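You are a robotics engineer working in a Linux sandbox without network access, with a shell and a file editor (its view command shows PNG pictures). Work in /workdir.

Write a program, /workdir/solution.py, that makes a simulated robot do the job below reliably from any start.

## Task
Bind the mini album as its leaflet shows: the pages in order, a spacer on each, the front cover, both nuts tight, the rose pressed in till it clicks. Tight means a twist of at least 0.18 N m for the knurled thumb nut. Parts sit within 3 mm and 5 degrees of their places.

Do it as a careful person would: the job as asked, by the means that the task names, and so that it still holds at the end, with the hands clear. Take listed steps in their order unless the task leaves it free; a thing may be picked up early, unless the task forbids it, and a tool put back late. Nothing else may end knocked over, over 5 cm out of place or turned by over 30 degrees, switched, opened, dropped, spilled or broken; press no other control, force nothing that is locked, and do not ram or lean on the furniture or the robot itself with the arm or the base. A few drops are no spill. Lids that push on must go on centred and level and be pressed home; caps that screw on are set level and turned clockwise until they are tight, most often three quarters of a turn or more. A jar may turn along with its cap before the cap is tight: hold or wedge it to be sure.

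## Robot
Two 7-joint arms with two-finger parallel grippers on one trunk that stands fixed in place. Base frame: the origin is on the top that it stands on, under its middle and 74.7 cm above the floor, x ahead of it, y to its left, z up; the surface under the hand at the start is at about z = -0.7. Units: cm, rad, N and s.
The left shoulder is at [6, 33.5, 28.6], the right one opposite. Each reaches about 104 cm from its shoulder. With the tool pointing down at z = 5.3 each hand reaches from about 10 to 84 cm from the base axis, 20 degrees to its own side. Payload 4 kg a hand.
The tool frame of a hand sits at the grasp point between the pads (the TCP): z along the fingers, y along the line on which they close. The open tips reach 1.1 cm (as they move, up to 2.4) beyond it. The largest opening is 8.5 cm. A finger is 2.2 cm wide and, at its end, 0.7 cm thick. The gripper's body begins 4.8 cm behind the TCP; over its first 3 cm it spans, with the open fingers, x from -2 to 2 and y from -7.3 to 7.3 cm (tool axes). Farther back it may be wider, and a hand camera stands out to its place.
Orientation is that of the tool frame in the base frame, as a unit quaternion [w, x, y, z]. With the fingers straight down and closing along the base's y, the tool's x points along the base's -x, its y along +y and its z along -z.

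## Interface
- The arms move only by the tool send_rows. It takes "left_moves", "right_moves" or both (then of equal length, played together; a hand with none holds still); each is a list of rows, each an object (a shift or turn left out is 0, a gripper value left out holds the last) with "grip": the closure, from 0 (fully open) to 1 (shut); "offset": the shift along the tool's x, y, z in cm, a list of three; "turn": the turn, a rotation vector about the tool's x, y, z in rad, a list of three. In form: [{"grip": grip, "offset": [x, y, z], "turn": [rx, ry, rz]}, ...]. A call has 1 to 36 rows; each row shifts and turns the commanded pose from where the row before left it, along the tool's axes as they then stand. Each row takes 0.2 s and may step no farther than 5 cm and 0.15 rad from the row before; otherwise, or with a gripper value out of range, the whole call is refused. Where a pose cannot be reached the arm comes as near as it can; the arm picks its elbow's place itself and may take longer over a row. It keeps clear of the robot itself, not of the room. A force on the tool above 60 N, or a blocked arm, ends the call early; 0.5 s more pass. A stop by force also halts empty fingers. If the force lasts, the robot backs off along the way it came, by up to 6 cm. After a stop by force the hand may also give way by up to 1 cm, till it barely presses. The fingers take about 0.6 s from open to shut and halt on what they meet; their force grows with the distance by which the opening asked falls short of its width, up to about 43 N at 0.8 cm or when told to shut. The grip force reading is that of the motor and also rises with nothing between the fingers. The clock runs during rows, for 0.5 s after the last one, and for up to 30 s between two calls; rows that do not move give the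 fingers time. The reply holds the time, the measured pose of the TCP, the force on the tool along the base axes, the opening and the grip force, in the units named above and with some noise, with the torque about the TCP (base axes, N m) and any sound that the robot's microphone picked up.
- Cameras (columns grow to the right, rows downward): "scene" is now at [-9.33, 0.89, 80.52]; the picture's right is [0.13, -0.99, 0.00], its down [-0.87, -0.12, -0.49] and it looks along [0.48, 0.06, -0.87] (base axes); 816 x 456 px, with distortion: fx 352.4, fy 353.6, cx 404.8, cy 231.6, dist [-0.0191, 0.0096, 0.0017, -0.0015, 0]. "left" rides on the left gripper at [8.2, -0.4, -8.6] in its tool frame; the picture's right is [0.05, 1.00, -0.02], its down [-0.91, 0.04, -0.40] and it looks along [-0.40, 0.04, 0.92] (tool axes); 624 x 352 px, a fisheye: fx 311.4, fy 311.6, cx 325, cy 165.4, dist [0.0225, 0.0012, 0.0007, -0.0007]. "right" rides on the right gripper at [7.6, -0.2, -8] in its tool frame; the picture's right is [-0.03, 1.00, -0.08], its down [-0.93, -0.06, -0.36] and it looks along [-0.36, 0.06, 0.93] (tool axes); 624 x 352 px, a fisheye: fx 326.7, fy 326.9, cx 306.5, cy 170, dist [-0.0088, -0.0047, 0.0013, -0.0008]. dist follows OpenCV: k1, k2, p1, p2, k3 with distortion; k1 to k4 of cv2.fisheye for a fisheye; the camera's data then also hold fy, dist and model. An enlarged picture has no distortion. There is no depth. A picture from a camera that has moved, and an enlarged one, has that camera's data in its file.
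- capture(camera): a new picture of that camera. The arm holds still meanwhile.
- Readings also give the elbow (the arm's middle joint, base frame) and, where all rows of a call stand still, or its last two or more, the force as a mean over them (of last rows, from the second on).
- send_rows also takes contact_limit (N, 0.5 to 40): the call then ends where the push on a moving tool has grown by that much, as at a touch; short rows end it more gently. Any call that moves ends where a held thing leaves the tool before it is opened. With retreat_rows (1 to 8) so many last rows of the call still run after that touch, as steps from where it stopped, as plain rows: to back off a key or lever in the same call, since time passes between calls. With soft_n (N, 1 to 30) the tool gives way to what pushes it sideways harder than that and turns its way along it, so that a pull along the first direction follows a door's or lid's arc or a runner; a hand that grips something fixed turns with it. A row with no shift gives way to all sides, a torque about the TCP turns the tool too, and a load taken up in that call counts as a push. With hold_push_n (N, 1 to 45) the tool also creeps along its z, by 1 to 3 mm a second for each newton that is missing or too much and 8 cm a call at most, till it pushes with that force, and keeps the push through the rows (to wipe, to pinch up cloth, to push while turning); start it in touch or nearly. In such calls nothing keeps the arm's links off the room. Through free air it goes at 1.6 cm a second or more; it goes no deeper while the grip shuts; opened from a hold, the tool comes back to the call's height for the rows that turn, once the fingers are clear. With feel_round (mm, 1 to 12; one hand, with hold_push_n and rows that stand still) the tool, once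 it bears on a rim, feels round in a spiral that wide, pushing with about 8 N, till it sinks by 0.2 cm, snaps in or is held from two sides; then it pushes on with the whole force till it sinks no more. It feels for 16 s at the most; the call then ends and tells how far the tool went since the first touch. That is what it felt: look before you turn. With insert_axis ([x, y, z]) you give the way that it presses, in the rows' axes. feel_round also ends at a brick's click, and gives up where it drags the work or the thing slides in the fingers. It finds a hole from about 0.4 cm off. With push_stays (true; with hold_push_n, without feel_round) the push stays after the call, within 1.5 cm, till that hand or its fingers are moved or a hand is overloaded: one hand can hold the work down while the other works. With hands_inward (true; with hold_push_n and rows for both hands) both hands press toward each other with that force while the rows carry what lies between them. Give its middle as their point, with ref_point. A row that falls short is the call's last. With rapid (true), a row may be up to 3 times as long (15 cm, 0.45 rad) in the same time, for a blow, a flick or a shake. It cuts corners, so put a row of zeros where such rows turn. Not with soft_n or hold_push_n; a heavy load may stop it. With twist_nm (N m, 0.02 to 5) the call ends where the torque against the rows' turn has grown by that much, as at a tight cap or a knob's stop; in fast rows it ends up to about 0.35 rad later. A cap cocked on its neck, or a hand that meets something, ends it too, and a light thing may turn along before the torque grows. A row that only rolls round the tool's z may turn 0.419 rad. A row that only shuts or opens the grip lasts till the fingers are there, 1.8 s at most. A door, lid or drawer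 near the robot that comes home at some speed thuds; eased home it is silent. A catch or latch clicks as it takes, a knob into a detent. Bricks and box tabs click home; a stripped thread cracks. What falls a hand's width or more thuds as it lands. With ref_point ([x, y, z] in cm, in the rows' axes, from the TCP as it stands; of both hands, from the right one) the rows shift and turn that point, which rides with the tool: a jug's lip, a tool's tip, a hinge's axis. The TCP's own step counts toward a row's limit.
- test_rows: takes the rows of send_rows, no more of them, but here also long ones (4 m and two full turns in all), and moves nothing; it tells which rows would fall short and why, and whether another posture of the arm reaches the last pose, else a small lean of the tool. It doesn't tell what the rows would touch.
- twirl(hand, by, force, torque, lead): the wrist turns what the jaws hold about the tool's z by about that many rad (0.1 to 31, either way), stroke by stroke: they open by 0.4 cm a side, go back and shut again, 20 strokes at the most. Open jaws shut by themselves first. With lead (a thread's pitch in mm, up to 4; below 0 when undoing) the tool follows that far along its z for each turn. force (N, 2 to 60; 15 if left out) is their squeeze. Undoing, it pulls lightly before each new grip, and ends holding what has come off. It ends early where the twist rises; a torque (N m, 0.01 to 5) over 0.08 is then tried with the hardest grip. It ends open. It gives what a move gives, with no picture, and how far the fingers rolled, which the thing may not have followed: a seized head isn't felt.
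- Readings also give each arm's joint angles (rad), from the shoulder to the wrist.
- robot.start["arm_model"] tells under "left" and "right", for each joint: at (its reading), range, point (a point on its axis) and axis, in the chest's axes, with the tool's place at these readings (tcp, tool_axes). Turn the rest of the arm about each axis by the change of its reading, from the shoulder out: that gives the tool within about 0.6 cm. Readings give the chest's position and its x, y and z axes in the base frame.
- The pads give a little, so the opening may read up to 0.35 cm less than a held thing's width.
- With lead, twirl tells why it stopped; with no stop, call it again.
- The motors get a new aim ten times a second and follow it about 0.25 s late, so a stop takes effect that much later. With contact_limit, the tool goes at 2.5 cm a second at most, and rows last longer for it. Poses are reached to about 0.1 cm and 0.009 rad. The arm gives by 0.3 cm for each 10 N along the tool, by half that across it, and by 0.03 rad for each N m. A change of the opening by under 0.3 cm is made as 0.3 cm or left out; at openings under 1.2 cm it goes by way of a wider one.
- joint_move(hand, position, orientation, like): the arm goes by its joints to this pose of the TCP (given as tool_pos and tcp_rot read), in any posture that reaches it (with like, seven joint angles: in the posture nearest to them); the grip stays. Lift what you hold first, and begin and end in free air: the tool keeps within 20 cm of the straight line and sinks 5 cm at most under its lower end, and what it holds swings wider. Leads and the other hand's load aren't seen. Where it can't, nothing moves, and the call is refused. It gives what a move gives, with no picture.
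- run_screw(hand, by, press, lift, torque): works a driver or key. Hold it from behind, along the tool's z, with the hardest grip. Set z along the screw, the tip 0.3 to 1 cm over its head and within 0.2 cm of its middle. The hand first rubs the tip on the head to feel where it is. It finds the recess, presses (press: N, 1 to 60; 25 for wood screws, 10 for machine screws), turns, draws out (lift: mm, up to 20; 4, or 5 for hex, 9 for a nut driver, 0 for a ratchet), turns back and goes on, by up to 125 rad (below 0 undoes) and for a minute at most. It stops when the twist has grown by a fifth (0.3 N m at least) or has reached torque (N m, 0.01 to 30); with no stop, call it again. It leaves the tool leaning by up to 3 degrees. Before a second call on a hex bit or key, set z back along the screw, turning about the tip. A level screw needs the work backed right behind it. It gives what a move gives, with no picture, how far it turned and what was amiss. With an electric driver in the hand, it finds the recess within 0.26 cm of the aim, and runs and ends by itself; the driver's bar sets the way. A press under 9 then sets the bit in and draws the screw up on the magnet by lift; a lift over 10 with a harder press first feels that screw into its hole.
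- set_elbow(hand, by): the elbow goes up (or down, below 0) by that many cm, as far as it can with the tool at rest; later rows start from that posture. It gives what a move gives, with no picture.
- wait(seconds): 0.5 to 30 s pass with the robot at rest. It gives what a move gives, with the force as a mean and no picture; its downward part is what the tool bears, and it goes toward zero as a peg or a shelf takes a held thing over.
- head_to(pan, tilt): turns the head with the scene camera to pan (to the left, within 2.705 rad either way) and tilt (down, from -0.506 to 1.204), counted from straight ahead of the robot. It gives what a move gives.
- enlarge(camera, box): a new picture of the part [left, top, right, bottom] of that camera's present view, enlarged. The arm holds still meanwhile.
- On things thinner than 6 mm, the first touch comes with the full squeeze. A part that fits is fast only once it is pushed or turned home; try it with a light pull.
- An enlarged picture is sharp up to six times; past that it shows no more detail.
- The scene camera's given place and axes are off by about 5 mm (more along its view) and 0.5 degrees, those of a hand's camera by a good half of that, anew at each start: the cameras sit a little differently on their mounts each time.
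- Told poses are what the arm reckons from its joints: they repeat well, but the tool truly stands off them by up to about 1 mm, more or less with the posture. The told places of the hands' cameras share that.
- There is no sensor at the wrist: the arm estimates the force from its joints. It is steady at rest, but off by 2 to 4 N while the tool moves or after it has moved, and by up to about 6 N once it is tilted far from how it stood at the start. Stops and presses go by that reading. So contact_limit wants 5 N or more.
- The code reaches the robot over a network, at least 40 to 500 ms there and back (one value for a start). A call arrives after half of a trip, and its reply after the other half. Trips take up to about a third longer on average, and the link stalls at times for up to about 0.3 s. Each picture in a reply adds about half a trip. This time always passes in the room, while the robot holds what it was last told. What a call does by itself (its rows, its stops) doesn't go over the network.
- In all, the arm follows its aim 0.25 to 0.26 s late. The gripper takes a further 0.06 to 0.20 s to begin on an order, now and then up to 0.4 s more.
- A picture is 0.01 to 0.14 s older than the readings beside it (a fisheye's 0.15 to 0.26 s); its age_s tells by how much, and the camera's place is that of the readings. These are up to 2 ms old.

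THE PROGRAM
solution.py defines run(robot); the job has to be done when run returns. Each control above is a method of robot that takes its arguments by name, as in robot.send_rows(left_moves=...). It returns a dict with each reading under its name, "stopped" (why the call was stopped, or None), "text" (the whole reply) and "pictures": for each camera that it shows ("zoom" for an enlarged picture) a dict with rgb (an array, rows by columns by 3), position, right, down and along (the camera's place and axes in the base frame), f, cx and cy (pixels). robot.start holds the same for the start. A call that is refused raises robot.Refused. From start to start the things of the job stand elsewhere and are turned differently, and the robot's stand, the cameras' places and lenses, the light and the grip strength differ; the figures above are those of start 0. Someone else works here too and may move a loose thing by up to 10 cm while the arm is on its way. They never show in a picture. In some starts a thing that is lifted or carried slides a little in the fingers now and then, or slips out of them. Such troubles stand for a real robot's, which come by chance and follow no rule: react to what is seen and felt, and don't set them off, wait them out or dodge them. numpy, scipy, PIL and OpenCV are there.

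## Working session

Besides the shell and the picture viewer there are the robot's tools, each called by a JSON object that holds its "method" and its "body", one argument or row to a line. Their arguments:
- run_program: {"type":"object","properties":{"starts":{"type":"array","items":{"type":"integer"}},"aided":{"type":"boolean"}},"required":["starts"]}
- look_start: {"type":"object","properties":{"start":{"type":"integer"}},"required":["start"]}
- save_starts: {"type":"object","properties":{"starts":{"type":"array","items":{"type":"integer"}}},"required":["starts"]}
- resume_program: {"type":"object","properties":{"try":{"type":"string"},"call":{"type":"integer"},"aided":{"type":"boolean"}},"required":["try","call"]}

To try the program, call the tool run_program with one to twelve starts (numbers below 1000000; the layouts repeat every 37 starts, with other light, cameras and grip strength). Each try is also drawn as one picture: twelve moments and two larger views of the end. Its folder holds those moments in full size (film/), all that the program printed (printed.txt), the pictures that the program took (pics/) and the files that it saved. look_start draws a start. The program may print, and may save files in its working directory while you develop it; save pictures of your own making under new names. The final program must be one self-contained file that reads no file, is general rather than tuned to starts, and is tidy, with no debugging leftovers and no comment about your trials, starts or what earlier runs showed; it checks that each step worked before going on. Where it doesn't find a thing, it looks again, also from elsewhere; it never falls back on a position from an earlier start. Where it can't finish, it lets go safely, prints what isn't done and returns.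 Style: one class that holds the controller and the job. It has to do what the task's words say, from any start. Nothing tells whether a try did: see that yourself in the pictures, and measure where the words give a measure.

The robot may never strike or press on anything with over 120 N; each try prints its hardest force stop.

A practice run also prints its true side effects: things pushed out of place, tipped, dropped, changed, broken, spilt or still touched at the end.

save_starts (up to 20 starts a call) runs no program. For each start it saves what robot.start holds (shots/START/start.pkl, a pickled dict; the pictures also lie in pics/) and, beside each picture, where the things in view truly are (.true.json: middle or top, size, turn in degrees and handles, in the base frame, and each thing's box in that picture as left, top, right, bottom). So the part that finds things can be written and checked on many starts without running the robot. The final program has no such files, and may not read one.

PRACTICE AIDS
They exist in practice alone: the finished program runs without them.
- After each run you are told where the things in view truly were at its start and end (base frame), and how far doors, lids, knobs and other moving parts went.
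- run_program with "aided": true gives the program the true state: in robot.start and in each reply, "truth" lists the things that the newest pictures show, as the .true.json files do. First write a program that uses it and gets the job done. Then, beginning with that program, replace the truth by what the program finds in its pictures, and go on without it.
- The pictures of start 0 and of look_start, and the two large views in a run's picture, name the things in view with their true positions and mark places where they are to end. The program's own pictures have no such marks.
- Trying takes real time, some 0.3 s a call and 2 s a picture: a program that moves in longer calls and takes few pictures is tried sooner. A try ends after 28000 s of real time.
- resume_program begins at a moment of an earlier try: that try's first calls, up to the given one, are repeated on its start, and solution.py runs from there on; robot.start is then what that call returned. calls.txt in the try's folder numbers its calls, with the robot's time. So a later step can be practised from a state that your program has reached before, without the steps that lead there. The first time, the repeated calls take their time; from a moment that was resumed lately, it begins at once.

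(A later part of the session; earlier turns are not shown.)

View /workdir/dev/a.png

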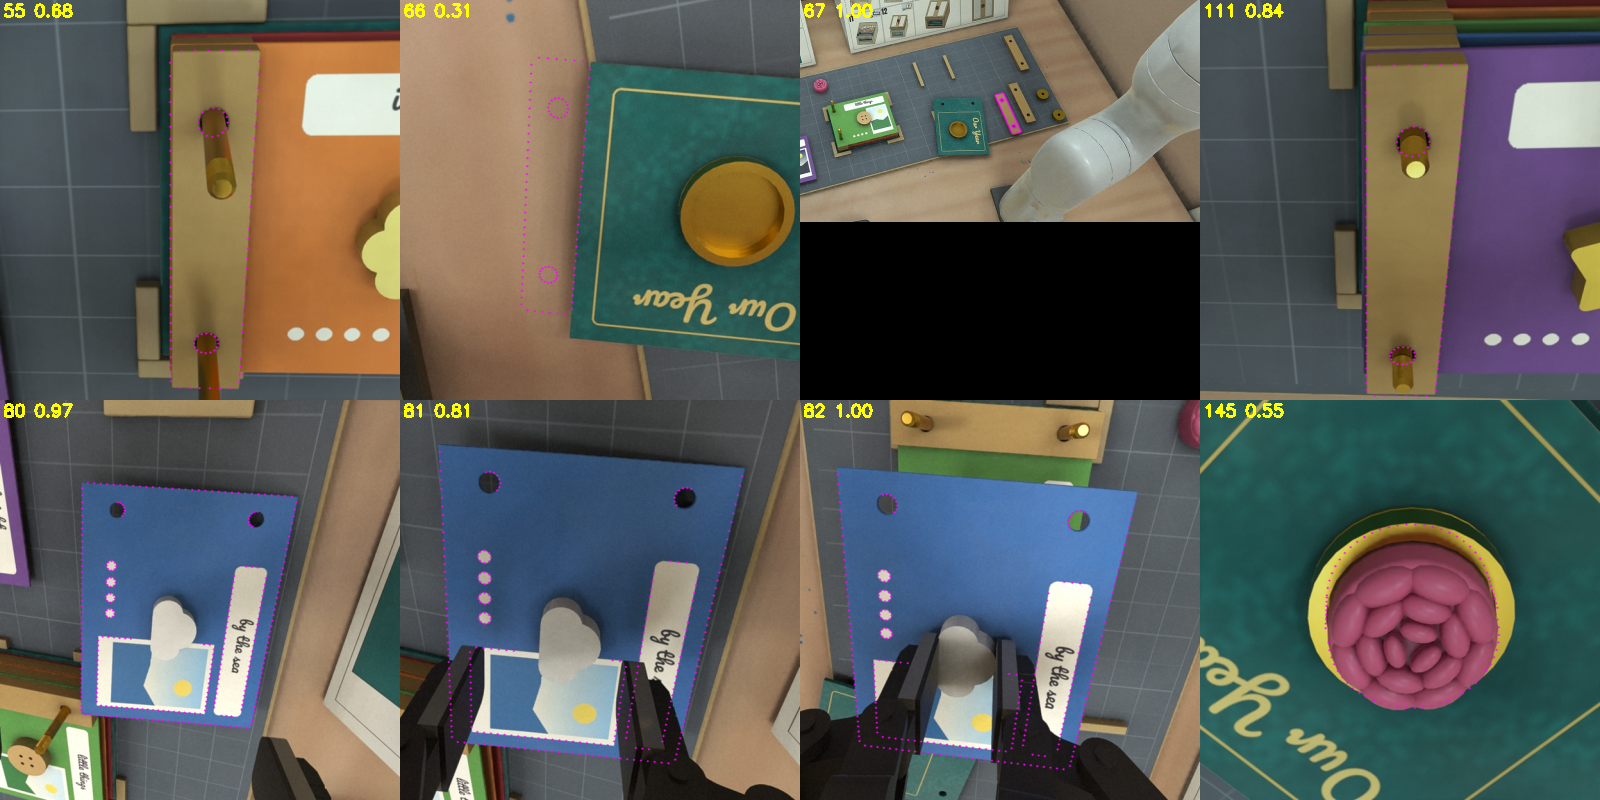

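```bash
cd /workdir && ls && wc -l src/* && cat src/f_job.py
```

```text
dev
pics
runs
shots
solution.py
src
start0
   79 src/a_geom.py
  110 src/b_arm.py
   73 src/c_see.py
  146 src/d_draw.py
  171 src/e_find.py
  653 src/f_job.py
 1232 total
# ---------------------------------------------------------------- the job

PARKED = (0.2, 0, 0, 1.25, 0, 1.7)      # the first six joints of an arm that is out of the way
CLEAR_HEIGHT = 9.0                      # fingertips this far above the back cover carry a part over the posts
LEAFLET_FOOT, LEAFLET_LEAN, LEAFLET_TOP = 17.0, 0.32, 29.0
SIDE_WALLS, BACK_WALL = 57.5, 38.0
STROKE = 5.0                            # how far the hand turns a nut with one grip
TIGHT = 0.28                            # the twist that a nut has to withstand: 0.18 N m and a margin
FIRM = 48.0                             # the hardest push on the rose
ATTEMPTS = 8


class Trouble(Exception):
    """A step didn't work out."""


class AlbumBinder:
    def __init__(self, robot):
        self.robot = robot
        self.now = dict(robot.start)
        chest = frame(self.now["chest position"])
        chest[:3, :3] = np.array(self.now["chest axes"]).T
        self.chains = {hand: arm_chain(self.now["arm_model"][hand], chest) for hand in HANDS}
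        self.lenses = {camera: view_of(picture) for camera, picture in self.now["pictures"].items()}
        self.mounts = {hand: inverse(self.tool(hand)) @ self.lenses[hand].told for hand in HANDS}
        self.corrections = {camera: np.eye(4) for camera in self.lenses}
        self.whites = {camera: np.ones(3) for camera in self.lenses}
        self.hand = None        # the hand at work; the other one is parked
        self.aim = None         # its commanded pose
        self.load = None        # what it holds
        self.bench = frame()    # the middle of the back cover
        self.albums = {}        # the back cover's pose as each hand reckons it
        self.scale = 1.035
        self.last_seen = None   # where the part of the present step last was
        self.attempted = []     # the hands and poses with which it has been reached for
        self.offered = False    # whether it has been brought to its seat
        self.clicked = False    # whether it has been heard to click

    # ------------------------------------------------------------ readings and pictures

    def call(self, control, **arguments):
        try:
            reply = getattr(self.robot, control)(**arguments)
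        except self.robot.Refused as refusal:
            raise Trouble(f"{control} was refused: {refusal}") from refusal
        self.now.update(reply)
        self.clicked |= bool(re.search("heard:.*(snap|click)", reply["text"]))
        return reply

    def tool(self, hand=None):
        hand = hand or self.hand
        turn = Rotation.from_quat(np.roll(self.now[f"{hand}_tcp_rot"], -1)).as_rotvec()
        return frame(self.now[f"{hand}_tool_pos"], turn)

    def joints(self, hand=None):
        return np.array(self.now[f"{hand or self.hand}_joint angles"])

    def opening(self):
        return self.now[f"{self.hand}_width"]

    def seat_pose(self, seat, hand=None):
        return self.albums[hand or self.hand or HANDS[1]] @ frame(self.scale * np.array(seat))

    def look(self, camera, plane, half):
        """An enlarged picture of the patch that spans 'half' about a pose."""
        lens = self.lenses[camera]
        if camera in HANDS:
            self.call("wait", seconds=0.5)
            lens.pose = self.tool(camera) @ self.mounts[camera]
        half = np.broadcast_to(half, 2)
        pixels = project(lens, apply(plane, [(*(half * signs), 0) for signs in product((-1, 0, 1), repeat=2)]))
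        size = np.array(lens.rgb.shape[1::-1])
        low = np.clip(pixels.min(0), 0, size - 40)
        box = [int(value) for value in (*low, *np.clip(pixels.max(0), low + 40, size))]
        picture = self.call("enlarge", camera=camera, box=box)["pictures"]["zoom"]
        view = view_of(picture, self.corrections[camera], self.whites[camera])
        if camera in HANDS:
            view.hidden = behind_fingers(view, self.tool(), self.opening())
        return view

    def turn_head(self, point):
        x, y, z = point - self.lenses["scene"].pose[:3, 3]
        self.call("head_to", pan=float(np.arctan2(y, x)), tilt=float(min(1.2, np.arctan2(-z, np.hypot(x, y)))))
        self.lenses["scene"] = view_of(self.call("capture", camera="scene")["pictures"]["scene"])

    # ------------------------------------------------------------ moving

    def clearance(self, hand):
        """A measure of how far that arm's balls are from the room and the rest of the robot."""
        other = self.chains[HANDS[hand == "left"]]
        fixed = [*TRUNK_BALLS, *np.column_stack([forward(other, [*PARKED, 0])[1][0], BALL_RADII]),
                 *((*chain.points[1, :2], z, 6.5) for chain in self.chains.values() for z in (4, 12, 20, 29))]
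        fixed += [(*apply(album, self.scale * (hole + (0, 0, POST_HEIGHT))), 0)
                  for hole in HOLES for album in self.albums.values()]
        fixed, to_bench = np.array(fixed), inverse(self.bench)

        def gaps(balls):
            x, y, z = np.moveaxis(apply(to_bench, balls), -1, 0)
            leaflets = np.maximum((LEAFLET_FOOT - x) * np.cos(LEAFLET_LEAN) + z * np.sin(LEAFLET_LEAN), z - LEAFLET_TOP)
            robot = (cdist(balls.reshape(-1, 3), fixed[:, :3]) - fixed[:, 3]).min(1).reshape(x.shape)
            return np.min([SIDE_WALLS - np.abs(y), BACK_WALL - x, z - 1, leaflets, robot], 0) - BALL_RADII

        return gaps

    def cleared(self, pose):
        """The tool's pose raised, if need be, till it can pass over everything on the bench."""
        return raised(pose, max(0, self.bench[2, 3] + CLEAR_HEIGHT - apply(pose, (0, 0, FINGERTIP))[2]))

    def postures(self, hand, poses):
        """For each pose, two postures from which the tool can come down on it, and their strain."""
        chain, gaps = self.chains[hand], self.clearance(hand)
        seeds = [seed for pose in poses for seed in first_guesses(chain, pose)]
        low, low_strain = solve_postures(chain, np.repeat(poses, 2, 0), seeds, gaps)
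        high, strain = solve_postures(chain, np.repeat([self.cleared(pose) for pose in poses], 2, 0), low, gaps, 8)
        return high.reshape(-1, 2, 7), (low_strain + strain).reshape(-1, 2) / 2

    def route(self, start, goal, depth=3):
        """Postures by which the arm gets from one to another, touching nothing and keeping its height."""
        chain, gaps = self.chains[self.hand], self.clearance(self.hand)
        path = np.linspace(start, goal, 21)
        tools, balls = forward(chain, path)
        tips = tools[:, :3, 3] + FINGERTIP * tools[:, :3, 2]
        room = gaps(balls).min(1)
        ends = tips[[0, -1], 2]
        free = room.min() > min(2, room[0] - 0.4, room[-1] - 0.4)
        high = tips[:, 2].min() > min(*ends, self.bench[2, 3] + CLEAR_HEIGHT) - 0.6
        if free and high and (depth == 0 or tips[:, 2].max() < ends.max() + 3):
            return [goal]
        if depth == 0:
            return None
        straight = frame((tips[0] + tips[-1]) / 2 - tips[10]) @ tools[10]
        detours = sorted(product((0, 6, -6, 12, -12), (0, 6, -6), (0, 5, 12)), key=length)
        vias, strain = solve_postures(chain, [frame(detour) @ straight for detour in detours],
                                      [path[10]] * len(detours), gaps, 15)
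        cost = strain + length(detours)
        for via in vias[[i for i in np.argsort(cost)[:3] if np.isfinite(cost[i])]]:
            first = self.route(start, via, depth - 1)
            second = first and self.route(via, goal, depth - 1)
            if second:
                return first + second
        return [goal] if free and high else None

    def swing(self, joints, pose=None):
        pose = forward(self.chains[self.hand], joints)[0][0] if pose is None else pose
        reply = self.call("joint_move", hand=self.hand, position=pose[:3, 3].tolist(), like=list(map(float, joints)),
                          orientation=np.roll(Rotation.from_matrix(pose[:3, :3]).as_quat(), 1).tolist())
        self.arrived(reply, pose)
        if reply["stopped"]:
            raise Trouble(f"the {self.hand} arm was stopped: {reply['stopped']}")

    def arrived(self, reply, pose):
        self.aim = self.tool() if reply["stopped"] else pose
        if self.load and self.opening() < self.load.width - 0.6:
            name, self.load, self.last_seen = self.load.name, None, self.tool()[:3, 3]
            raise Trouble(f"the {name} has slipped out of the fingers")

    def travel(self, hand, joints, pose=None):
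        if hand != self.hand:
            self.park()
            self.hand = hand
        route = self.route(self.joints(), np.array(joints))
        if not route:
            raise Trouble(f"the {hand} arm has no free way")
        for via in route[:-1]:
            self.swing(via)
        self.swing(joints, pose)

    def park(self):
        if self.hand:
            self.travel(self.hand, [*PARKED, np.clip(self.joints()[6], -2.5, 2.5)])
            self.hand = None

    def go_over(self, poses, hands=HANDS):
        """Brings a hand over the pose that is easiest to reach, and gives that pose."""
        choices = []
        for hand in hands:
            joints, strain = self.postures(hand, poses)
            cost = strain + 2 * np.abs(joints - self.joints(hand)).max(-1)
            best = np.unravel_index(cost.argmin(), cost.shape)
            choices.append((cost[best], hand, joints[best], poses[best[0]]))
        cost, hand, joints, pose = min(choices, key=lambda choice: choice[0])
        if not np.isfinite(cost):
            raise Trouble("a place is out of reach")
        self.travel(hand, joints, self.cleared(pose))
        return pose

    def reach_over(self, point, sides):
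        """Brings the hand over a point of the album; gives the tool's pose with the fingertips on it."""
        hand = self.hand or HANDS[1]
        return self.go_over([self.seat_pose(point, hand) @ hand_pose((0, 0, 0), side) for side in sides], [hand])

    def play(self, rows, **options):
        return self.call("send_rows", **{f"{self.hand}_moves": rows}, **options)

    def slide(self, pose, step=2.0, **options):
        """Moves the tool in a straight line; tells whether it went all the way."""
        turn = turn_of(inverse(self.aim) @ pose)
        count = int(np.clip(np.ceil(max(apart(self.aim, pose) / step, length(turn) / 0.1)), 1, 36))
        shift = (pose - self.aim)[:3, 3] / count
        shifts = [shift @ (self.aim @ frame(turn=turn * i / count))[:3, :3] for i in range(count)]
        reply = self.play(rows_of(shifts, [turn / count] * count), **options)
        self.arrived(reply, pose)
        return not reply["stopped"]

    def roll(self, opening, angle):
        """Sets the fingers and turns the tool about its axis, following the thread; gives how far it turned."""
        count = int(abs(angle) / 0.41) + 1
        shift, turn = np.array([0, 0, angle * PITCH / (2 * np.pi)]), np.array([0, 0, angle])
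        reply = self.play([grip_row(opening), *rows_of([shift / count] * count, [turn / count] * count)])
        if reply["stopped"]:
            angle = angle / 2 + yaw_of(inverse(self.aim @ yawed(angle / 2)) @ self.tool())
        self.arrived(reply, self.aim @ frame(shift, turn))
        return angle

    def lower(self, depth, limit=7):
        """Lowers the tool by that much or till it bears on something; gives by how much it fell short."""
        goal = raised(self.aim, -depth)
        for attempt in range(5):
            height = self.aim[2, 3]
            if self.slide(goal, min(0.4, 0.1 + apart(self.aim, goal) / 12), contact_limit=limit):
                break
            if attempt and self.aim[2, 3] > height - 0.1 or self.aim[2, 3] < goal[2, 3] + 0.15:
                break
        return self.aim[2, 3] - goal[2, 3]

    def push(self, force):
        """Presses down harder and harder, till it clicks or that force is reached, and eases off again."""
        for _ in range(12):
            if not self.slide(raised(self.aim, -0.2)) or self.clicked or self.now[f"{self.hand}_ft_force"][2] > force:
                break
        self.slide(self.tool(), 0.5)

    def open_to(self, opening):
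        self.play([grip_row(opening)])

    # ------------------------------------------------------------ getting to know the bench

    def find_album(self):
        for self.hand in HANDS:
            self.swing([*PARKED, np.clip(self.joints()[6], -2.5, 2.5)])
        self.hand = None
        for x, y in product((33, 50), (0, 25, -25)):
            patch = frame((x, y, 0.5))
            self.turn_head(patch[:3, 3])
            view = self.look("scene", patch, (17, 27))
            for album in find(view, "back cover", patch @ frame(-BACK.middle), self.scale, (13, 22), 0.6, (2, 3, 0.003, 0.1)):
                eye = view.pose[:3, 3]
                ratio = (eye[2] - patch[2, 3]) / (eye[2] - album[2, 3])
                self.whites["scene"] = paper_white(view, album, self.scale)
                self.scale *= ratio
                album = frame(eye + ratio * (album[:3, 3] - eye), (0, 0, yaw_of(album)))
                self.albums = dict.fromkeys(HANDS, album)
                self.bench = album @ frame(self.scale * BACK.middle)
                return
        raise Trouble("the back cover isn't to be seen")

    def read_leaflet(self):
        for side in (24, -24, 12, 36, 0):
            sheet = self.bench @ frame((LEAFLET_FOOT + 1.3, side, -1), (0, LEAFLET_LEAN - np.pi / 2, 0)) @ frame((20, 0, 0))
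            self.turn_head(sheet[:3, 3])
            order = page_order(self.look("scene", sheet, (12, 28)), sheet)
            if order:
                self.turn_head(self.bench[:3, 3])
                return order
        raise Trouble("the leaflet can't be read")

    def calibrate(self):
        """Looks at the back cover's dotted paper from all round with each hand."""
        stations = [(-1.2, 0, 0, 0, 10), (0, 0, 2, 6, 12), (0, 0, -3, -6, 12), (0, 0, -5, 3, 18),
                    (0, 0, 4, -3, 18), (0, 0.3, 0, 0, 9.5), (0, -0.25, 0, 0, 10), (1.2, 0, 0, 0, 10)]
        sightings = {hand: [] for hand in HANDS}
        for hand in HANDS:
            towards = self.bench[:3, 3] - self.chains[hand].points[1]
            side = np.arctan2(towards[1], towards[0]) + 1.3
            for turn, lean, x, y, z in stations:
                tips = self.bench[:3, 3] + apply(yawed(side + turn), (x - z * np.tan(lean), y, z))
                try:
                    self.go_over([hand_pose(tips, side + turn, lean)], [hand])
                except Trouble:
                    continue
                view = self.look(hand, self.bench, 9.5)
                found = find(view, "back cover", self.albums[hand], self.scale, 3, 0.05, (1, 1, 0.03, 0.05))
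                sightings[hand] += [(view, pose) for pose in found]
            if len(sightings[hand]) < 5:
                raise Trouble(f"the {hand} hand's camera doesn't make out the back cover")
< truncated lines 301-360 >
...ax(1)
            cost = drawback + pick_cost[:, None] + place_cost + 2 * np.abs(picks[:, None] - places).max(2)
            i, j = np.unravel_index(cost.argmin(), cost.shape)
            if cost[i, j] < best.cost:
                best = SimpleNamespace(cost=cost[i, j], hand=hand, grasp=grasp, pose=poses[i // 2], joints=picks[i],
                                       turn=turns[j // 2])
        return best if np.isfinite(best.cost) else None

    def misgiving(self, hand, tool):
        """A cost for a grasp that is like those that have come to nothing in this step."""
        return sum(3 * (hand == other_hand) + 4 * (tool[:3, 1] @ other[:3, 1]) ** 4
                   for other_hand, other in self.attempted if apart(tool, other) < 1.8)

    def look_at(self, name, guess, reach, swing, play, needed=LIKELY):
        """The pose of the thing of that name that the hand's camera sees near the guess, or None."""
        kind = THINGS[name][0]
        view = self.look(self.hand, guess @ frame(self.scale * kind.middle), self.scale * kind.half + reach)
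        found = find(view, name, guess, self.scale, reach, swing, play, 1 + (reach > 2 and kind.symmetry != 1), needed)
        return min(found, key=lambda pose: apart(pose, guess), default=None)

    def sightings(self, name, mistaken):
        for poses in self.search(name):
            poses = [pose for pose in poses if all(apart(pose, other) > 1.5 for other in mistaken)]
            if poses:
                return poses
        raise Trouble(f"no {name} is to be seen within reach")

    def approach(self, name, seat):
        """Brings a hand over a loose thing of that name; gives the plan of the grasp."""
        kind = THINGS[name][0]
        mistaken, seen = [], None
        for _ in range(10):
            poses = self.sightings(name, mistaken) if seen is None else [seen]
            plan, seen = self.plan_grasp(kind, poses, seat), None
            if plan is None:
                mistaken += poses
                continue
            self.attempted.append((plan.hand, plan.pose @ plan.grasp))
            self.travel(plan.hand, plan.joints, self.cleared(plan.pose @ plan.grasp))
            self.open_to(FULL_OPENING)
            seen = self.look_at(name, plan.pose, 3, 0.2, (1, 1, 0.05 if kind.symmetry else 0.005, 0.1), SURE)
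            if seen is None:
                mistaken.append(plan.pose)
            elif apart(seen, plan.pose) < 2:
                plan.pose = seen
                return plan
        raise Trouble(f"the {name} isn't where it was seen")

    def pick_up(self, name, plan):
        kind = THINGS[name][0]
        width = self.scale * kind.width
        self.last_seen = apply(plan.pose, self.scale * kind.middle)
        self.open_to(width + (1.4 if kind.symmetry == 1 else 0.8))
        self.slide(raised(plan.pose @ plan.grasp, 2))
        pose = self.look_at(name, plan.pose, 1, 0.1, (0.5, 0.1, 0.05, 0.1) if kind.symmetry else (0.5, 0.1, 0.005, 0.001))
        if pose is None:
            raise Trouble(f"the {name} is no longer where it was")
        if tilt_of(pose) < 0.03:
            pose = levelled(pose, self.scale * kind.grip)
        self.slide(raised(pose @ plan.grasp, 1.2))
        short = self.lower(1.2, 6)
        if short > 0.25:
            raise Trouble(f"the fingers met something above the {name}")
        if short > 0:
            self.slide(raised(self.aim, 0.1))
        self.open_to(0)
        if abs(self.opening() - width) > (1.2 if kind is PAGE else 0.5):
            raise Trouble(f"the fingers didn't get the {name}")
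        self.load = SimpleNamespace(name=name, kind=kind, width=self.opening(), hold=inverse(self.tool()) @ pose,
                                    home=pose, turn=plan.turn)
        self.slide(self.cleared(self.aim), 1.0)

    # ------------------------------------------------------------ putting a part in

    def held_pose(self, reach=1.0):
        """Looks how the load sits in the fingers, and gives its pose."""
        load = self.load
        play = (0.3, 0.15, 0.08, 0.1) if load.kind.symmetry else (0.3, 0.02, 0.01, 0.001)
        pose = self.look_at(load.name, self.tool() @ load.hold, reach, 0.4, play)
        if pose is None:
            raise Trouble(f"the {load.name} doesn't sit in the fingers as it should")
        load.hold = inverse(self.tool()) @ pose
        return pose

    def line_up(self, goal, within):
        """Moves the load till it is seen at the goal."""
        marks = self.scale * self.load.kind.holes
        self.slide(goal @ inverse(self.load.hold), 1.0)
        for _ in range(5):
            pose = self.held_pose()
            if length((apply(pose, marks) - apply(goal, marks))[:, :2]).max() < within and tilt_of(inverse(goal) @ pose) < 0.02:
                break
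            self.slide(goal @ inverse(pose) @ self.aim)

    def carry_beside(self, goal):
        """Brings the load above and a little beyond its goal, so that the camera sees both."""
        over = raised(goal, 1.5) @ inverse(self.load.hold)
        camera = over[:3, 0] * (1, 1, 0) / length(over[:2, 0])
        aside = -3 * camera - bool(self.load.kind.symmetry) * 3 * abs(camera @ self.bench[:3, 0]) * self.bench[:3, 1]
        self.go_over([frame(aside) @ over], [self.hand])
        self.offered = True
        self.held_pose()

    def thread(self, seat):
        """Brings the load over the posts and lowers it till they are through its holes."""
        kind, album = self.load.kind, self.albums[self.hand]
        on_tips = frame(self.scale * np.array((*seat[:2], POST_HEIGHT + kind.thickness)), (0, 0, self.load.turn))
        self.carry_beside(album @ on_tips)
        view = self.look(self.hand, self.seat_pose((*seat[:2], POST_HEIGHT - 0.5)), (4.3, 1.2) if kind.symmetry else 3)
        posts, share = fit(view, POSTS, album, self.scale, (0.1, 0.02, 0.001, 0.005), (0.15, 0.1, 0.05))
        goal = (posts if share > 0.5 else album) @ on_tips
        self.slide(raised(goal, 1.2) @ inverse(self.load.hold), 1.0)
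        for _ in range(4):
            self.line_up(raised(goal, 0.35), 0.05)
            self.lower(0.35 + 0.7)
            if apply(self.held_pose(), self.scale * kind.holes)[:, 2].max() < goal[2, 3] - 0.35:
                return
            self.slide(raised(self.aim, 1.5))
        raise Trouble(f"the {self.load.name} doesn't go onto the posts")

    def release(self):
        width, self.load = self.load.width, None
        self.open_to(width + 1.0)
        self.slide(self.cleared(raised(self.aim, 4)))

    def inspect(self, name, seat, needed=LIKELY):
        """How far the thing of that name is off its seat, as a pose; None if it isn't there."""
        kind = THINGS[name][0]
        play = (0.5, 0.5, 0.1, 0.1) if kind.symmetry else (0.2, 0.5, 0.005, 0.001)
        there = self.hand and length((self.aim - self.seat_pose(seat + kind.grip))[:2, 3]) < 2
        for sides in ([None] if there else []) + [[np.pi / 2], [0, np.pi], [np.pi / 4, -np.pi / 4]]:
            if sides:
                self.reach_over(seat + kind.grip, sides)
            self.open_to(FULL_OPENING)
            pose = self.look_at(name, self.seat_pose(seat), 1, 0.1, play, needed)
            if pose is not None and length((pose - self.seat_pose(seat))[:2, 3]) < 0.5:
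                return inverse(self.seat_pose(seat)) @ pose
        return None

    def press_on(self, point, force):
        """Presses on a point of the album with the shut fingertips."""
        pose = self.reach_over(point, (0, np.pi))
        self.open_to(0)
        self.lower((self.aim - pose)[2, 3] + 0.3)
        self.push(force)
        self.slide(self.cleared(raised(self.aim, 3)))

    def lay_in(self, name, seat):
        """Fetches a thing of that name and leaves it on the posts, as far down as it goes."""
        if not self.offered or self.inspect(name, seat) is None:
            self.pick_up(name, self.approach(name, seat))
            self.thread(seat)
            if self.lower(max(0, (self.tool() @ self.load.hold - self.seat_pose(seat))[2, 3]) + 0.03, 8) > 0.5:
                raise Trouble(f"the {name} doesn't go all the way down")
            self.release()
        for _ in range(3):
            off = self.inspect(name, seat)
            if off is not None and length(off[:3, 3]) < 0.35 and tilt_of(off) < 0.08:
                return
            self.press_on(seat, 6)
        raise Trouble(f"the {name} doesn't lie in its place")

    # ------------------------------------------------------------ the nuts

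    def twist(self):
        return self.now[f"{self.hand}_ft_torque"][2]

    def is_tight(self, free):
        """Nips the nut with a firm grip; the twist that it bears is what ends when the fingers open."""
        self.open_to(free)
        for angle in (0.027, 0.035, 0.045, 0.06, 0.1):
            self.roll(0, angle)
            if self.opening() < NUT.width - 0.6:
                raise Trouble("the fingers don't find the nut")
            held = self.twist()
            self.open_to(free)
            held -= self.twist()
            if not 0.1 < held < TIGHT:
                break
        return held >= TIGHT

    def tighten(self, seat):
        """Turns the nut on that post clockwise, stroke by stroke, till it is tight."""
        towards = self.seat_pose(seat)[:3, 3] - self.chains[self.hand or HANDS[1]].points[1]
        middle = np.arctan2(towards[1], towards[0]) - yaw_of(self.bench)
        tool = self.reach_over(seat - (0, 0, 0.68), [middle])
        self.open_to(FULL_OPENING)
        nut = self.look_at("nut", self.seat_pose(seat), 1, 0, (0.1, 0.5, 0.005, 0.001))
        free_run = 0 if nut is None else ((nut - self.seat_pose(seat))[2, 3] - 0.1) * 2 * np.pi / PITCH
        light, free = self.scale * NUT.width + np.array([-0.3, 0.9])
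        self.open_to(free)
        if self.lower((self.aim - tool)[2, 3]) > 0.2:
            raise Trouble("the fingers don't get round the nut")
        wound = 0.0
        for _ in range(20):
            if free_run <= 0 and self.is_tight(free):
                break
            if wound > -STROKE / 4:
                wound += self.roll(free, -STROKE / 2 - wound)
            turned = self.roll(light, STROKE / 2 - wound)
            wound, free_run = wound + turned, free_run - turned
        else:
            raise Trouble("the nut doesn't come tight")
        self.slide(self.cleared(self.aim))
        self.roll(free, -wound)
        off = self.inspect("nut", seat)
        if off is None or off[2, 3] > 0.25:
            raise Trouble("the nut isn't down on the cover")

    # ------------------------------------------------------------ the rose

    def enter_bezel(self, cover_seat):
        """Brings the rose over the cover's bezel and pushes it in."""
        on_rim = frame(self.scale * (BEZEL + (0, 0, BEZEL_HEIGHT + ROSE.thickness)))
        self.carry_beside(self.seat_pose(cover_seat) @ on_rim)
        cover = self.look_at("front cover", self.seat_pose(cover_seat), 1, 0.05, (0.3, 0.3, 0.05, 0.05))
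        if cover is None:
            raise Trouble("the bezel isn't to be seen")
        self.line_up(raised(cover @ on_rim, 0.3), 0.06)
        if self.lower(1.1) > 0.55 and not self.clicked:
            self.play([{}] * 5, hold_push_n=10, feel_round=3, insert_axis=(-self.aim[2, :3]).tolist())
            self.aim = self.tool()
            if (cover @ on_rim - self.aim @ self.load.hold)[2, 3] < 0.25 and not self.clicked:
                raise Trouble("the rose doesn't go into the bezel")
        self.push(FIRM)

    def press_rose(self, cover_seat):
        seat = cover_seat + BEZEL + (0, 0, BEZEL_HEIGHT + ROSE.thickness - 0.6)
        if not self.offered or self.inspect("rose", seat, 0.4) is None:
            self.pick_up("rose", self.approach("rose", seat))
            self.enter_bezel(cover_seat)
            self.release()
            if self.inspect("rose", seat, 0.4) is None:
                raise Trouble("the rose isn't in the bezel")
        if not self.clicked:
            self.press_on(seat + (0, 0, 0.4), FIRM)
        if not self.clicked:
            raise Trouble("the rose hasn't clicked")

    # ------------------------------------------------------------ going on after trouble

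    def put_down(self, pose):
        tool = pose @ inverse(self.load.hold)
        self.go_over([tool], [self.hand])
        self.lower((self.aim - tool)[2, 3] + 0.05, 6)
        self.release()

    def back_off(self):
        """Lifts the hand clear, and puts back what it still holds."""
        if not self.hand:
            return
        if not self.load:
            self.open_to(self.opening() + 1)
        self.aim = self.tool()
        self.slide(self.cleared(self.aim), 1.0)
        if self.load:
            self.put_down(self.load.home)

    def persist(self, step, *arguments):
        """Tries a step till it has worked."""
        self.last_seen, self.attempted, self.offered, self.clicked = None, [], False, False
        for attempt in range(ATTEMPTS):
            try:
                if attempt:
                    self.back_off()
                return step(*arguments)
            except Trouble as trouble:
                if attempt == ATTEMPTS - 1:
                    raise
                print(f"Trying again: {trouble}.")

    def stand_clear(self):
        for _ in range(3):
            try:
                self.back_off()
                return self.park()
            except Trouble as trouble:
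                print(f"The hand isn't clear yet: {trouble}.")

    # ------------------------------------------------------------ the whole job

    def steps(self, order):
        """What is to be done, in turn: the words for each step, its method and its arguments."""
        steps, top = [], np.zeros(3)
        for name in [*(name for page in order for name in (page, "spacer")), "front cover"]:
            top = top + (0, 0, THINGS[name][0].thickness)
            steps.append((f"laying in the {name}", self.lay_in, name, top))
        nuts = list(zip(("first", "second"), top + HOLES + (0, 0, NUT.thickness)))
        for which, seat in nuts:
            steps.append((f"setting on the {which} nut", self.lay_in, "nut", seat + (0, 0, NUT_RISE)))
            steps.append((f"tightening the {which} nut", self.tighten, seat))
        steps += [(f"trying the {which} nut again", self.tighten, seat) for which, seat in nuts]
        return steps + [("pressing in the rose", self.press_rose, top)]

    def bind(self):
        to_do = [("the whole job",)]
        try:
            to_do = self.steps(self.persist(self.survey))
            while to_do:
                self.persist(*to_do[0][1:])
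                to_do.pop(0)
            print("The album is bound.")
        except Trouble as trouble:
            print(f"Giving up, as {trouble}. Not done: {', '.join(words for words, *_ in to_do)}.")
        self.stand_clear()


def run(robot):
    AlbumBinder(robot).bind()
```

```bash
cd /workdir && cat src/a_geom.py src/b_arm.py src/c_see.py
```

```text
"""Binds the mini album: pages and spacers on the posts, front cover, two nuts, the rose.

Units are cm, rad, N and s. Poses are 4x4 matrices in the robot's base frame.
"""
import re
from itertools import combinations, islice, product
from types import SimpleNamespace

import cv2
import numpy as np
from scipy.optimize import least_squares
from scipy.spatial.distance import cdist
from scipy.spatial.transform import Rotation

HANDS = ("left", "right")


# ---------------------------------------------------------------- poses

def frame(position=(0, 0, 0), turn=(0, 0, 0)):
    """The pose with this position and this rotation vector."""
    pose = np.eye(4)
    pose[:3, :3] = cv2.Rodrigues(np.array(turn, float))[0]
    pose[:3, 3] = position
    return pose


def yawed(angle):
    return frame(turn=(0, 0, angle))


def raised(pose, height):
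    return frame((0, 0, height)) @ pose


def inverse(pose):
    return np.linalg.inv(pose)


def apply(pose, points):
    return np.asarray(points, float) @ pose[:3, :3].T + pose[:3, 3]


def turn_of(pose):
    return Rotation.from_matrix(pose[:3, :3]).as_rotvec()


def yaw_of(pose):
    return np.arctan2(pose[1, 0] - pose[0, 1], pose[0, 0] + pose[1, 1])


def tilt_of(pose):
    return np.arccos(np.clip(pose[2, 2], -1, 1))


def levelled(pose, point=(0, 0, 0)):
    """The pose with its tilt taken out, about a point of its own."""
    return frame(apply(pose, point), (0, 0, yaw_of(pose))) @ frame(-np.array(point))


def length(vectors):
    return np.linalg.norm(vectors, axis=-1)


def apart(a, b):
    return length(a[:3, 3] - b[:3, 3])


def wrapped(angle):
    return (angle + np.pi) % (2 * np.pi) - np.pi


def hand_pose(tips, side, lean=0.0):
    """The tool pointing down with its fingertips at a point, its camera towards the azimuth
    'side', and leaning away from that side about the line on which the fingers close."""
    return (frame(tips, (0, 0, side)) @ frame(turn=(0, -lean, 0)) @ frame(turn=(np.pi, 0, 0))
            @ frame((0, 0, -FINGERTIP)))


def rows_of(shifts, turns):
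    """Rows in the controller's own steps, rounded so that no error adds up."""
    shifts, turns = (np.diff(np.cumsum(steps, 0).round(digits), axis=0, prepend=0).round(digits).tolist()
                     for steps, digits in ((shifts, 2), (turns, 3)))
    return [{"offset": shift, "turn": turn} for shift, turn in zip(shifts, turns)]


def grip_row(opening):
    return {"grip": float(np.clip(1 - opening / FULL_OPENING, 0, 1))}


# ---------------------------------------------------------------- the arms

FINGERTIP = 2.38        # how far the nearly shut fingertips reach beyond the TCP
FINGER_HALF_WIDTH = 1.1
FULL_OPENING = 8.5
WRIST = 30.95           # from the wrist joint to the TCP
HAND_BALLS = np.array([[0, 0, -23, 4.8], [0, 0, -15, 5.0], [5, 0, -16, 4.5], [0, 0, -9, 4.3],
                       [8, 0, -9, 3.3], [0, 0, -5.5, 2.3], [0, 3.5, -4.5, 2.8], [0, -3.5, -4.5, 2.8]])
BALL_RADII = np.concatenate([[6.0, 6.0, 6.5, 5.5, 5.0, 5.5], HAND_BALLS[:, 3]])
TRUNK_BALLS = np.array([[-2, 0, z, 7.0] for z in range(5, 90, 10)])


def arm_chain(model, chest):
    """The arm's joints as screws in the base frame."""
    axes = np.array(model["axis"]) @ chest[:3, :3].T
    axes /= length(axes)[:, None]
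    cross = np.array([np.cross(np.eye(3), axis) for axis in axes])
    tool = frame(model["tcp"])
    tool[:3, :3] = np.array(model["tool_axes"]).T
    return SimpleNamespace(at=np.array(model["at"]), range=np.array(model["range"]), cross=cross,
                           points=apply(chest, model["point"]), tool=chest @ tool,
                           sense=np.sign(axes[0, 2]))


def forward(chain, joints):
    """For rows of joint angles: the tool's poses and the middles of the balls that cover the arm."""
    angles = np.atleast_2d(joints) - chain.at
    moved = np.tile(np.eye(4), (len(angles), 1, 1))
    points = []
    for point, cross, angle in zip(chain.points, chain.cross, angles.T[:, :, None, None]):
        points.append(moved[:, :3, :3] @ point + moved[:, :3, 3])
        step = np.tile(np.eye(4), (len(angles), 1, 1))
        step[:, :3, :3] += np.sin(angle) * cross + (1 - np.cos(angle)) * (cross @ cross)
        step[:, :3, 3] = point - step[:, :3, :3] @ point
        moved = moved @ step
    tools = moved @ chain.tool
    shoulder, elbow, wrist = points[1], points[3], points[5]
    links = ([shoulder + share * (elbow - shoulder) for share in (0.5, 0.75, 1)]
             + [elbow + share * (wrist - elbow) for share in (0.35, 0.7, 1)])
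    hand = HAND_BALLS[:, :3] @ tools[:, :3, :3].transpose(0, 2, 1) + tools[:, None, :3, 3]
    return tools, np.concatenate([np.stack(links, 1), hand], 1)


def joint_room(chain, joints):
    return np.minimum(joints - chain.range[:, 0], chain.range[:, 1] - joints)


def first_guesses(chain, pose):
    """Two rough elbow-up postures for a pose, with the last joint wound either way."""
    shoulder, elbow, wrist = chain.points[[1, 3, 5]]
    upper, fore = length(elbow - shoulder), length(wrist - elbow)
    reach = pose[:3, 3] - WRIST * pose[:3, 2] - shoulder
    span = np.clip(length(reach), 25, upper + fore - 1)
    azimuth = np.arctan2(reach[1], reach[0])
    bend = np.arccos((span ** 2 - upper ** 2 - fore ** 2) / (2 * upper * fore))
    stoop = (np.arctan2(length(reach[:2]), reach[2])
             - np.arctan2(fore * np.sin(bend), upper + fore * np.cos(bend)))
    pitch = np.arctan2(pose[:2, 2] @ [np.cos(azimuth), np.sin(azimuth)], pose[2, 2]) % (2 * np.pi)
    roll = chain.sense * wrapped(np.arctan2(pose[1, 0], pose[0, 0]) - azimuth)
    guesses = []
    for wound in (roll, roll - np.copysign(2 * np.pi, roll)):
        last = np.clip(wound, -2.7, 2.7)
        spill = np.clip(wound - last, -0.8, 0.8)
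        guesses.append([chain.sense * azimuth - spill, stoop, -spill, bend, spill / 2,
                        pitch - stoop - bend, last])
    return guesses


def solve_postures(chain, poses, seeds, clearance, rounds=30):
    """Joint angles for each pose that keep off the joints' ends and the surroundings.

    Gives the angles and how strained each posture is: infinite where it can't be taken."""
    poses, seeds = np.array(poses), np.array(seeds, float)
    wanted_room = np.array([0.4, 0.3, 0.4, 0.05, 0.4, 0.15, 0.4])
    nudges = np.vstack([np.zeros(7), 1e-4 * np.eye(7)])

    def misfit(joints, targets):
        tools, balls = forward(chain, joints)
        turn = 0.5 * np.cross(tools[:, :3, :3], targets[:, :3, :3], axis=1).sum(2)
        gaps = clearance(balls)
        return np.hstack([10 * (tools[:, :3, 3] - targets[:, :3, 3]), 300 * turn,
                          8 * np.maximum(0, wanted_room - joint_room(chain, joints)),
                          0.6 * np.maximum(0, 4 - gaps), 0.5 * joints[:, [2, 4]]]), tools, gaps

    joints = seeds.copy()
    for _ in range(rounds):
        errors = misfit((joints[:, None] + nudges).reshape(-1, 7), np.repeat(poses, 8, 0))[0]
        errors = errors.reshape(len(joints), 8, -1)
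        slopes = (errors[:, 1:] - errors[:, :1]) / 1e-4
        step = np.linalg.solve(slopes @ slopes.transpose(0, 2, 1) + 4 * np.eye(7),
                               slopes @ errors[:, 0, :, None])[..., 0]
        joints -= step / np.maximum(1, np.abs(step).max(1, keepdims=True) / 0.3)
    errors, tools, gaps = misfit(joints, poses)
    sound = ((np.abs(tools - poses)[:, :3, 3].max(1) < 0.15)
             & (np.abs(tools - poses)[:, :3, :3].max((1, 2)) < 0.02)
             & (joint_room(chain, joints).min(1) > 0.03) & (gaps.min(1) > 0.5))
    return joints, np.where(sound, (errors[:, 6:] ** 2).sum(1), np.inf)


# ---------------------------------------------------------------- pictures

def view_of(picture, correction=np.eye(4), white=np.ones(3)):
    """A picture with its camera's pose; 'correction' is the camera's true seat in its told one,
    'white' the tint in which it shows white paper."""
    pose = frame(picture["position"])
    pose[:3, :3] = np.array([picture["right"], picture["down"], picture["along"]]).T
    return SimpleNamespace(rgb=picture["rgb"].astype(np.float32), told=pose, pose=pose @ correction,
                           focal=np.array([picture["f"], picture.get("fy", picture["f"])]),
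                           centre=np.array([picture["cx"], picture["cy"]]),
                           model=picture.get("model"), dist=picture.get("dist"), white=white, hidden=None)


def project(view, points):
    x, y, z = np.moveaxis(apply(inverse(view.pose), points), -1, 0)
    if view.model == "fisheye":
        radius = np.hypot(x, y) + 1e-9
        angle = np.arctan2(radius, z)
        gain = angle * np.polyval([*view.dist[::-1], 1], angle ** 2) / radius
        u, v = x * gain, y * gain
    else:
        u, v = x / np.maximum(z, 0.1), y / np.maximum(z, 0.1)
    if view.model == "radial":
        k1, k2, p1, p2, k3 = view.dist
        r2 = np.minimum(u * u + v * v, 4)
        gain = np.polyval([k3, k2, k1, 1], r2)
        u, v = (u * gain + 2 * p1 * u * v + p2 * (r2 + 2 * u * u),
                v * gain + 2 * p2 * u * v + p1 * (r2 + 2 * v * v))
    return np.stack([u, v], -1) * view.focal + view.centre


def in_picture(view, pixels):
    return ((pixels > 2) & (pixels < np.array(view.rgb.shape[1::-1]) - 3)).all(-1)


def sample(image, pixels):
    """The colours at a two-dimensional array of pixel places."""
    pixels = np.clip(pixels, -1e4, 1e4).astype(np.float32)
    return cv2.remap(image, pixels, None, cv2.INTER_LINEAR, borderMode=cv2.BORDER_REPLICATE)


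def flattened(view, plane, half, cell):
    """The xy plane of a pose as seen square on; rows run along its x, columns along its y."""
    counts = np.ceil(np.broadcast_to(half, 2) / cell).astype(int)
    grid = np.mgrid[-counts[0]:counts[0] + 1, -counts[1]:counts[1] + 1, :1][..., 0] * cell
    pixels_a_cell = cell * view.focal[0] / apart(view.pose, plane)
    smooth = cv2.GaussianBlur(view.rgb, (0, 0), max(0.5, 0.4 * pixels_a_cell))
    return sample(smooth, project(view, apply(plane, np.moveaxis(grid, 0, -1))))


def find_edges(view, pose, edges, span):
    """Looks across each drawn edge, 'span' cm either way, for the picture's own edge.

    Gives its pixel, the direction across it, and its strength (0 where there is none)."""
    points = apply(pose, edges[:, :3])
    pixels = project(view, points)
    along = project(view, apply(pose, edges[:, :3] + 0.01 * edges[:, 3:6])) - pixels
    across = along[:, ::-1] * [1, -1] / (length(along)[:, None] + 1e-12)
    reach = max(2.5, span * view.focal[0] / np.median(length(points - view.pose[:3, 3])))
    offsets = np.arange(-np.ceil(reach) - 1.5, np.ceil(reach) + 1.6, 0.5)
    profiles = sample(cv2.GaussianBlur(view.rgb, (0, 0), 0.8),
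                      pixels[:, None] + offsets[:, None] * across[:, None])
    slopes = (profiles[:, 2:] - profiles[:, :-2]) / (profiles.mean((1, 2), keepdims=True) + 30)
    offsets = offsets[1:-1]
    strength = length(slopes) * (slopes.sum(2) * edges[:, 6:] >= 0)
    before, here, after = strength[:, :-2], strength[:, 1:-1], strength[:, 2:]
    peaks = (here >= before) & (here > after) & (here > 0.025)
    best = np.argmax(peaks * np.sqrt(here) * np.exp(-(offsets[1:-1] / reach) ** 2), 1)
    before, here, after, peak = (a[np.arange(len(best)), best] for a in (before, here, after, peaks))
    offset = offsets[best + 1] + peak * 0.25 * (after - before) / (np.abs(2 * here - before - after) + 1e-9)
    return pixels + offset[:, None] * across, across, here * peak * in_picture(view, pixels)
```

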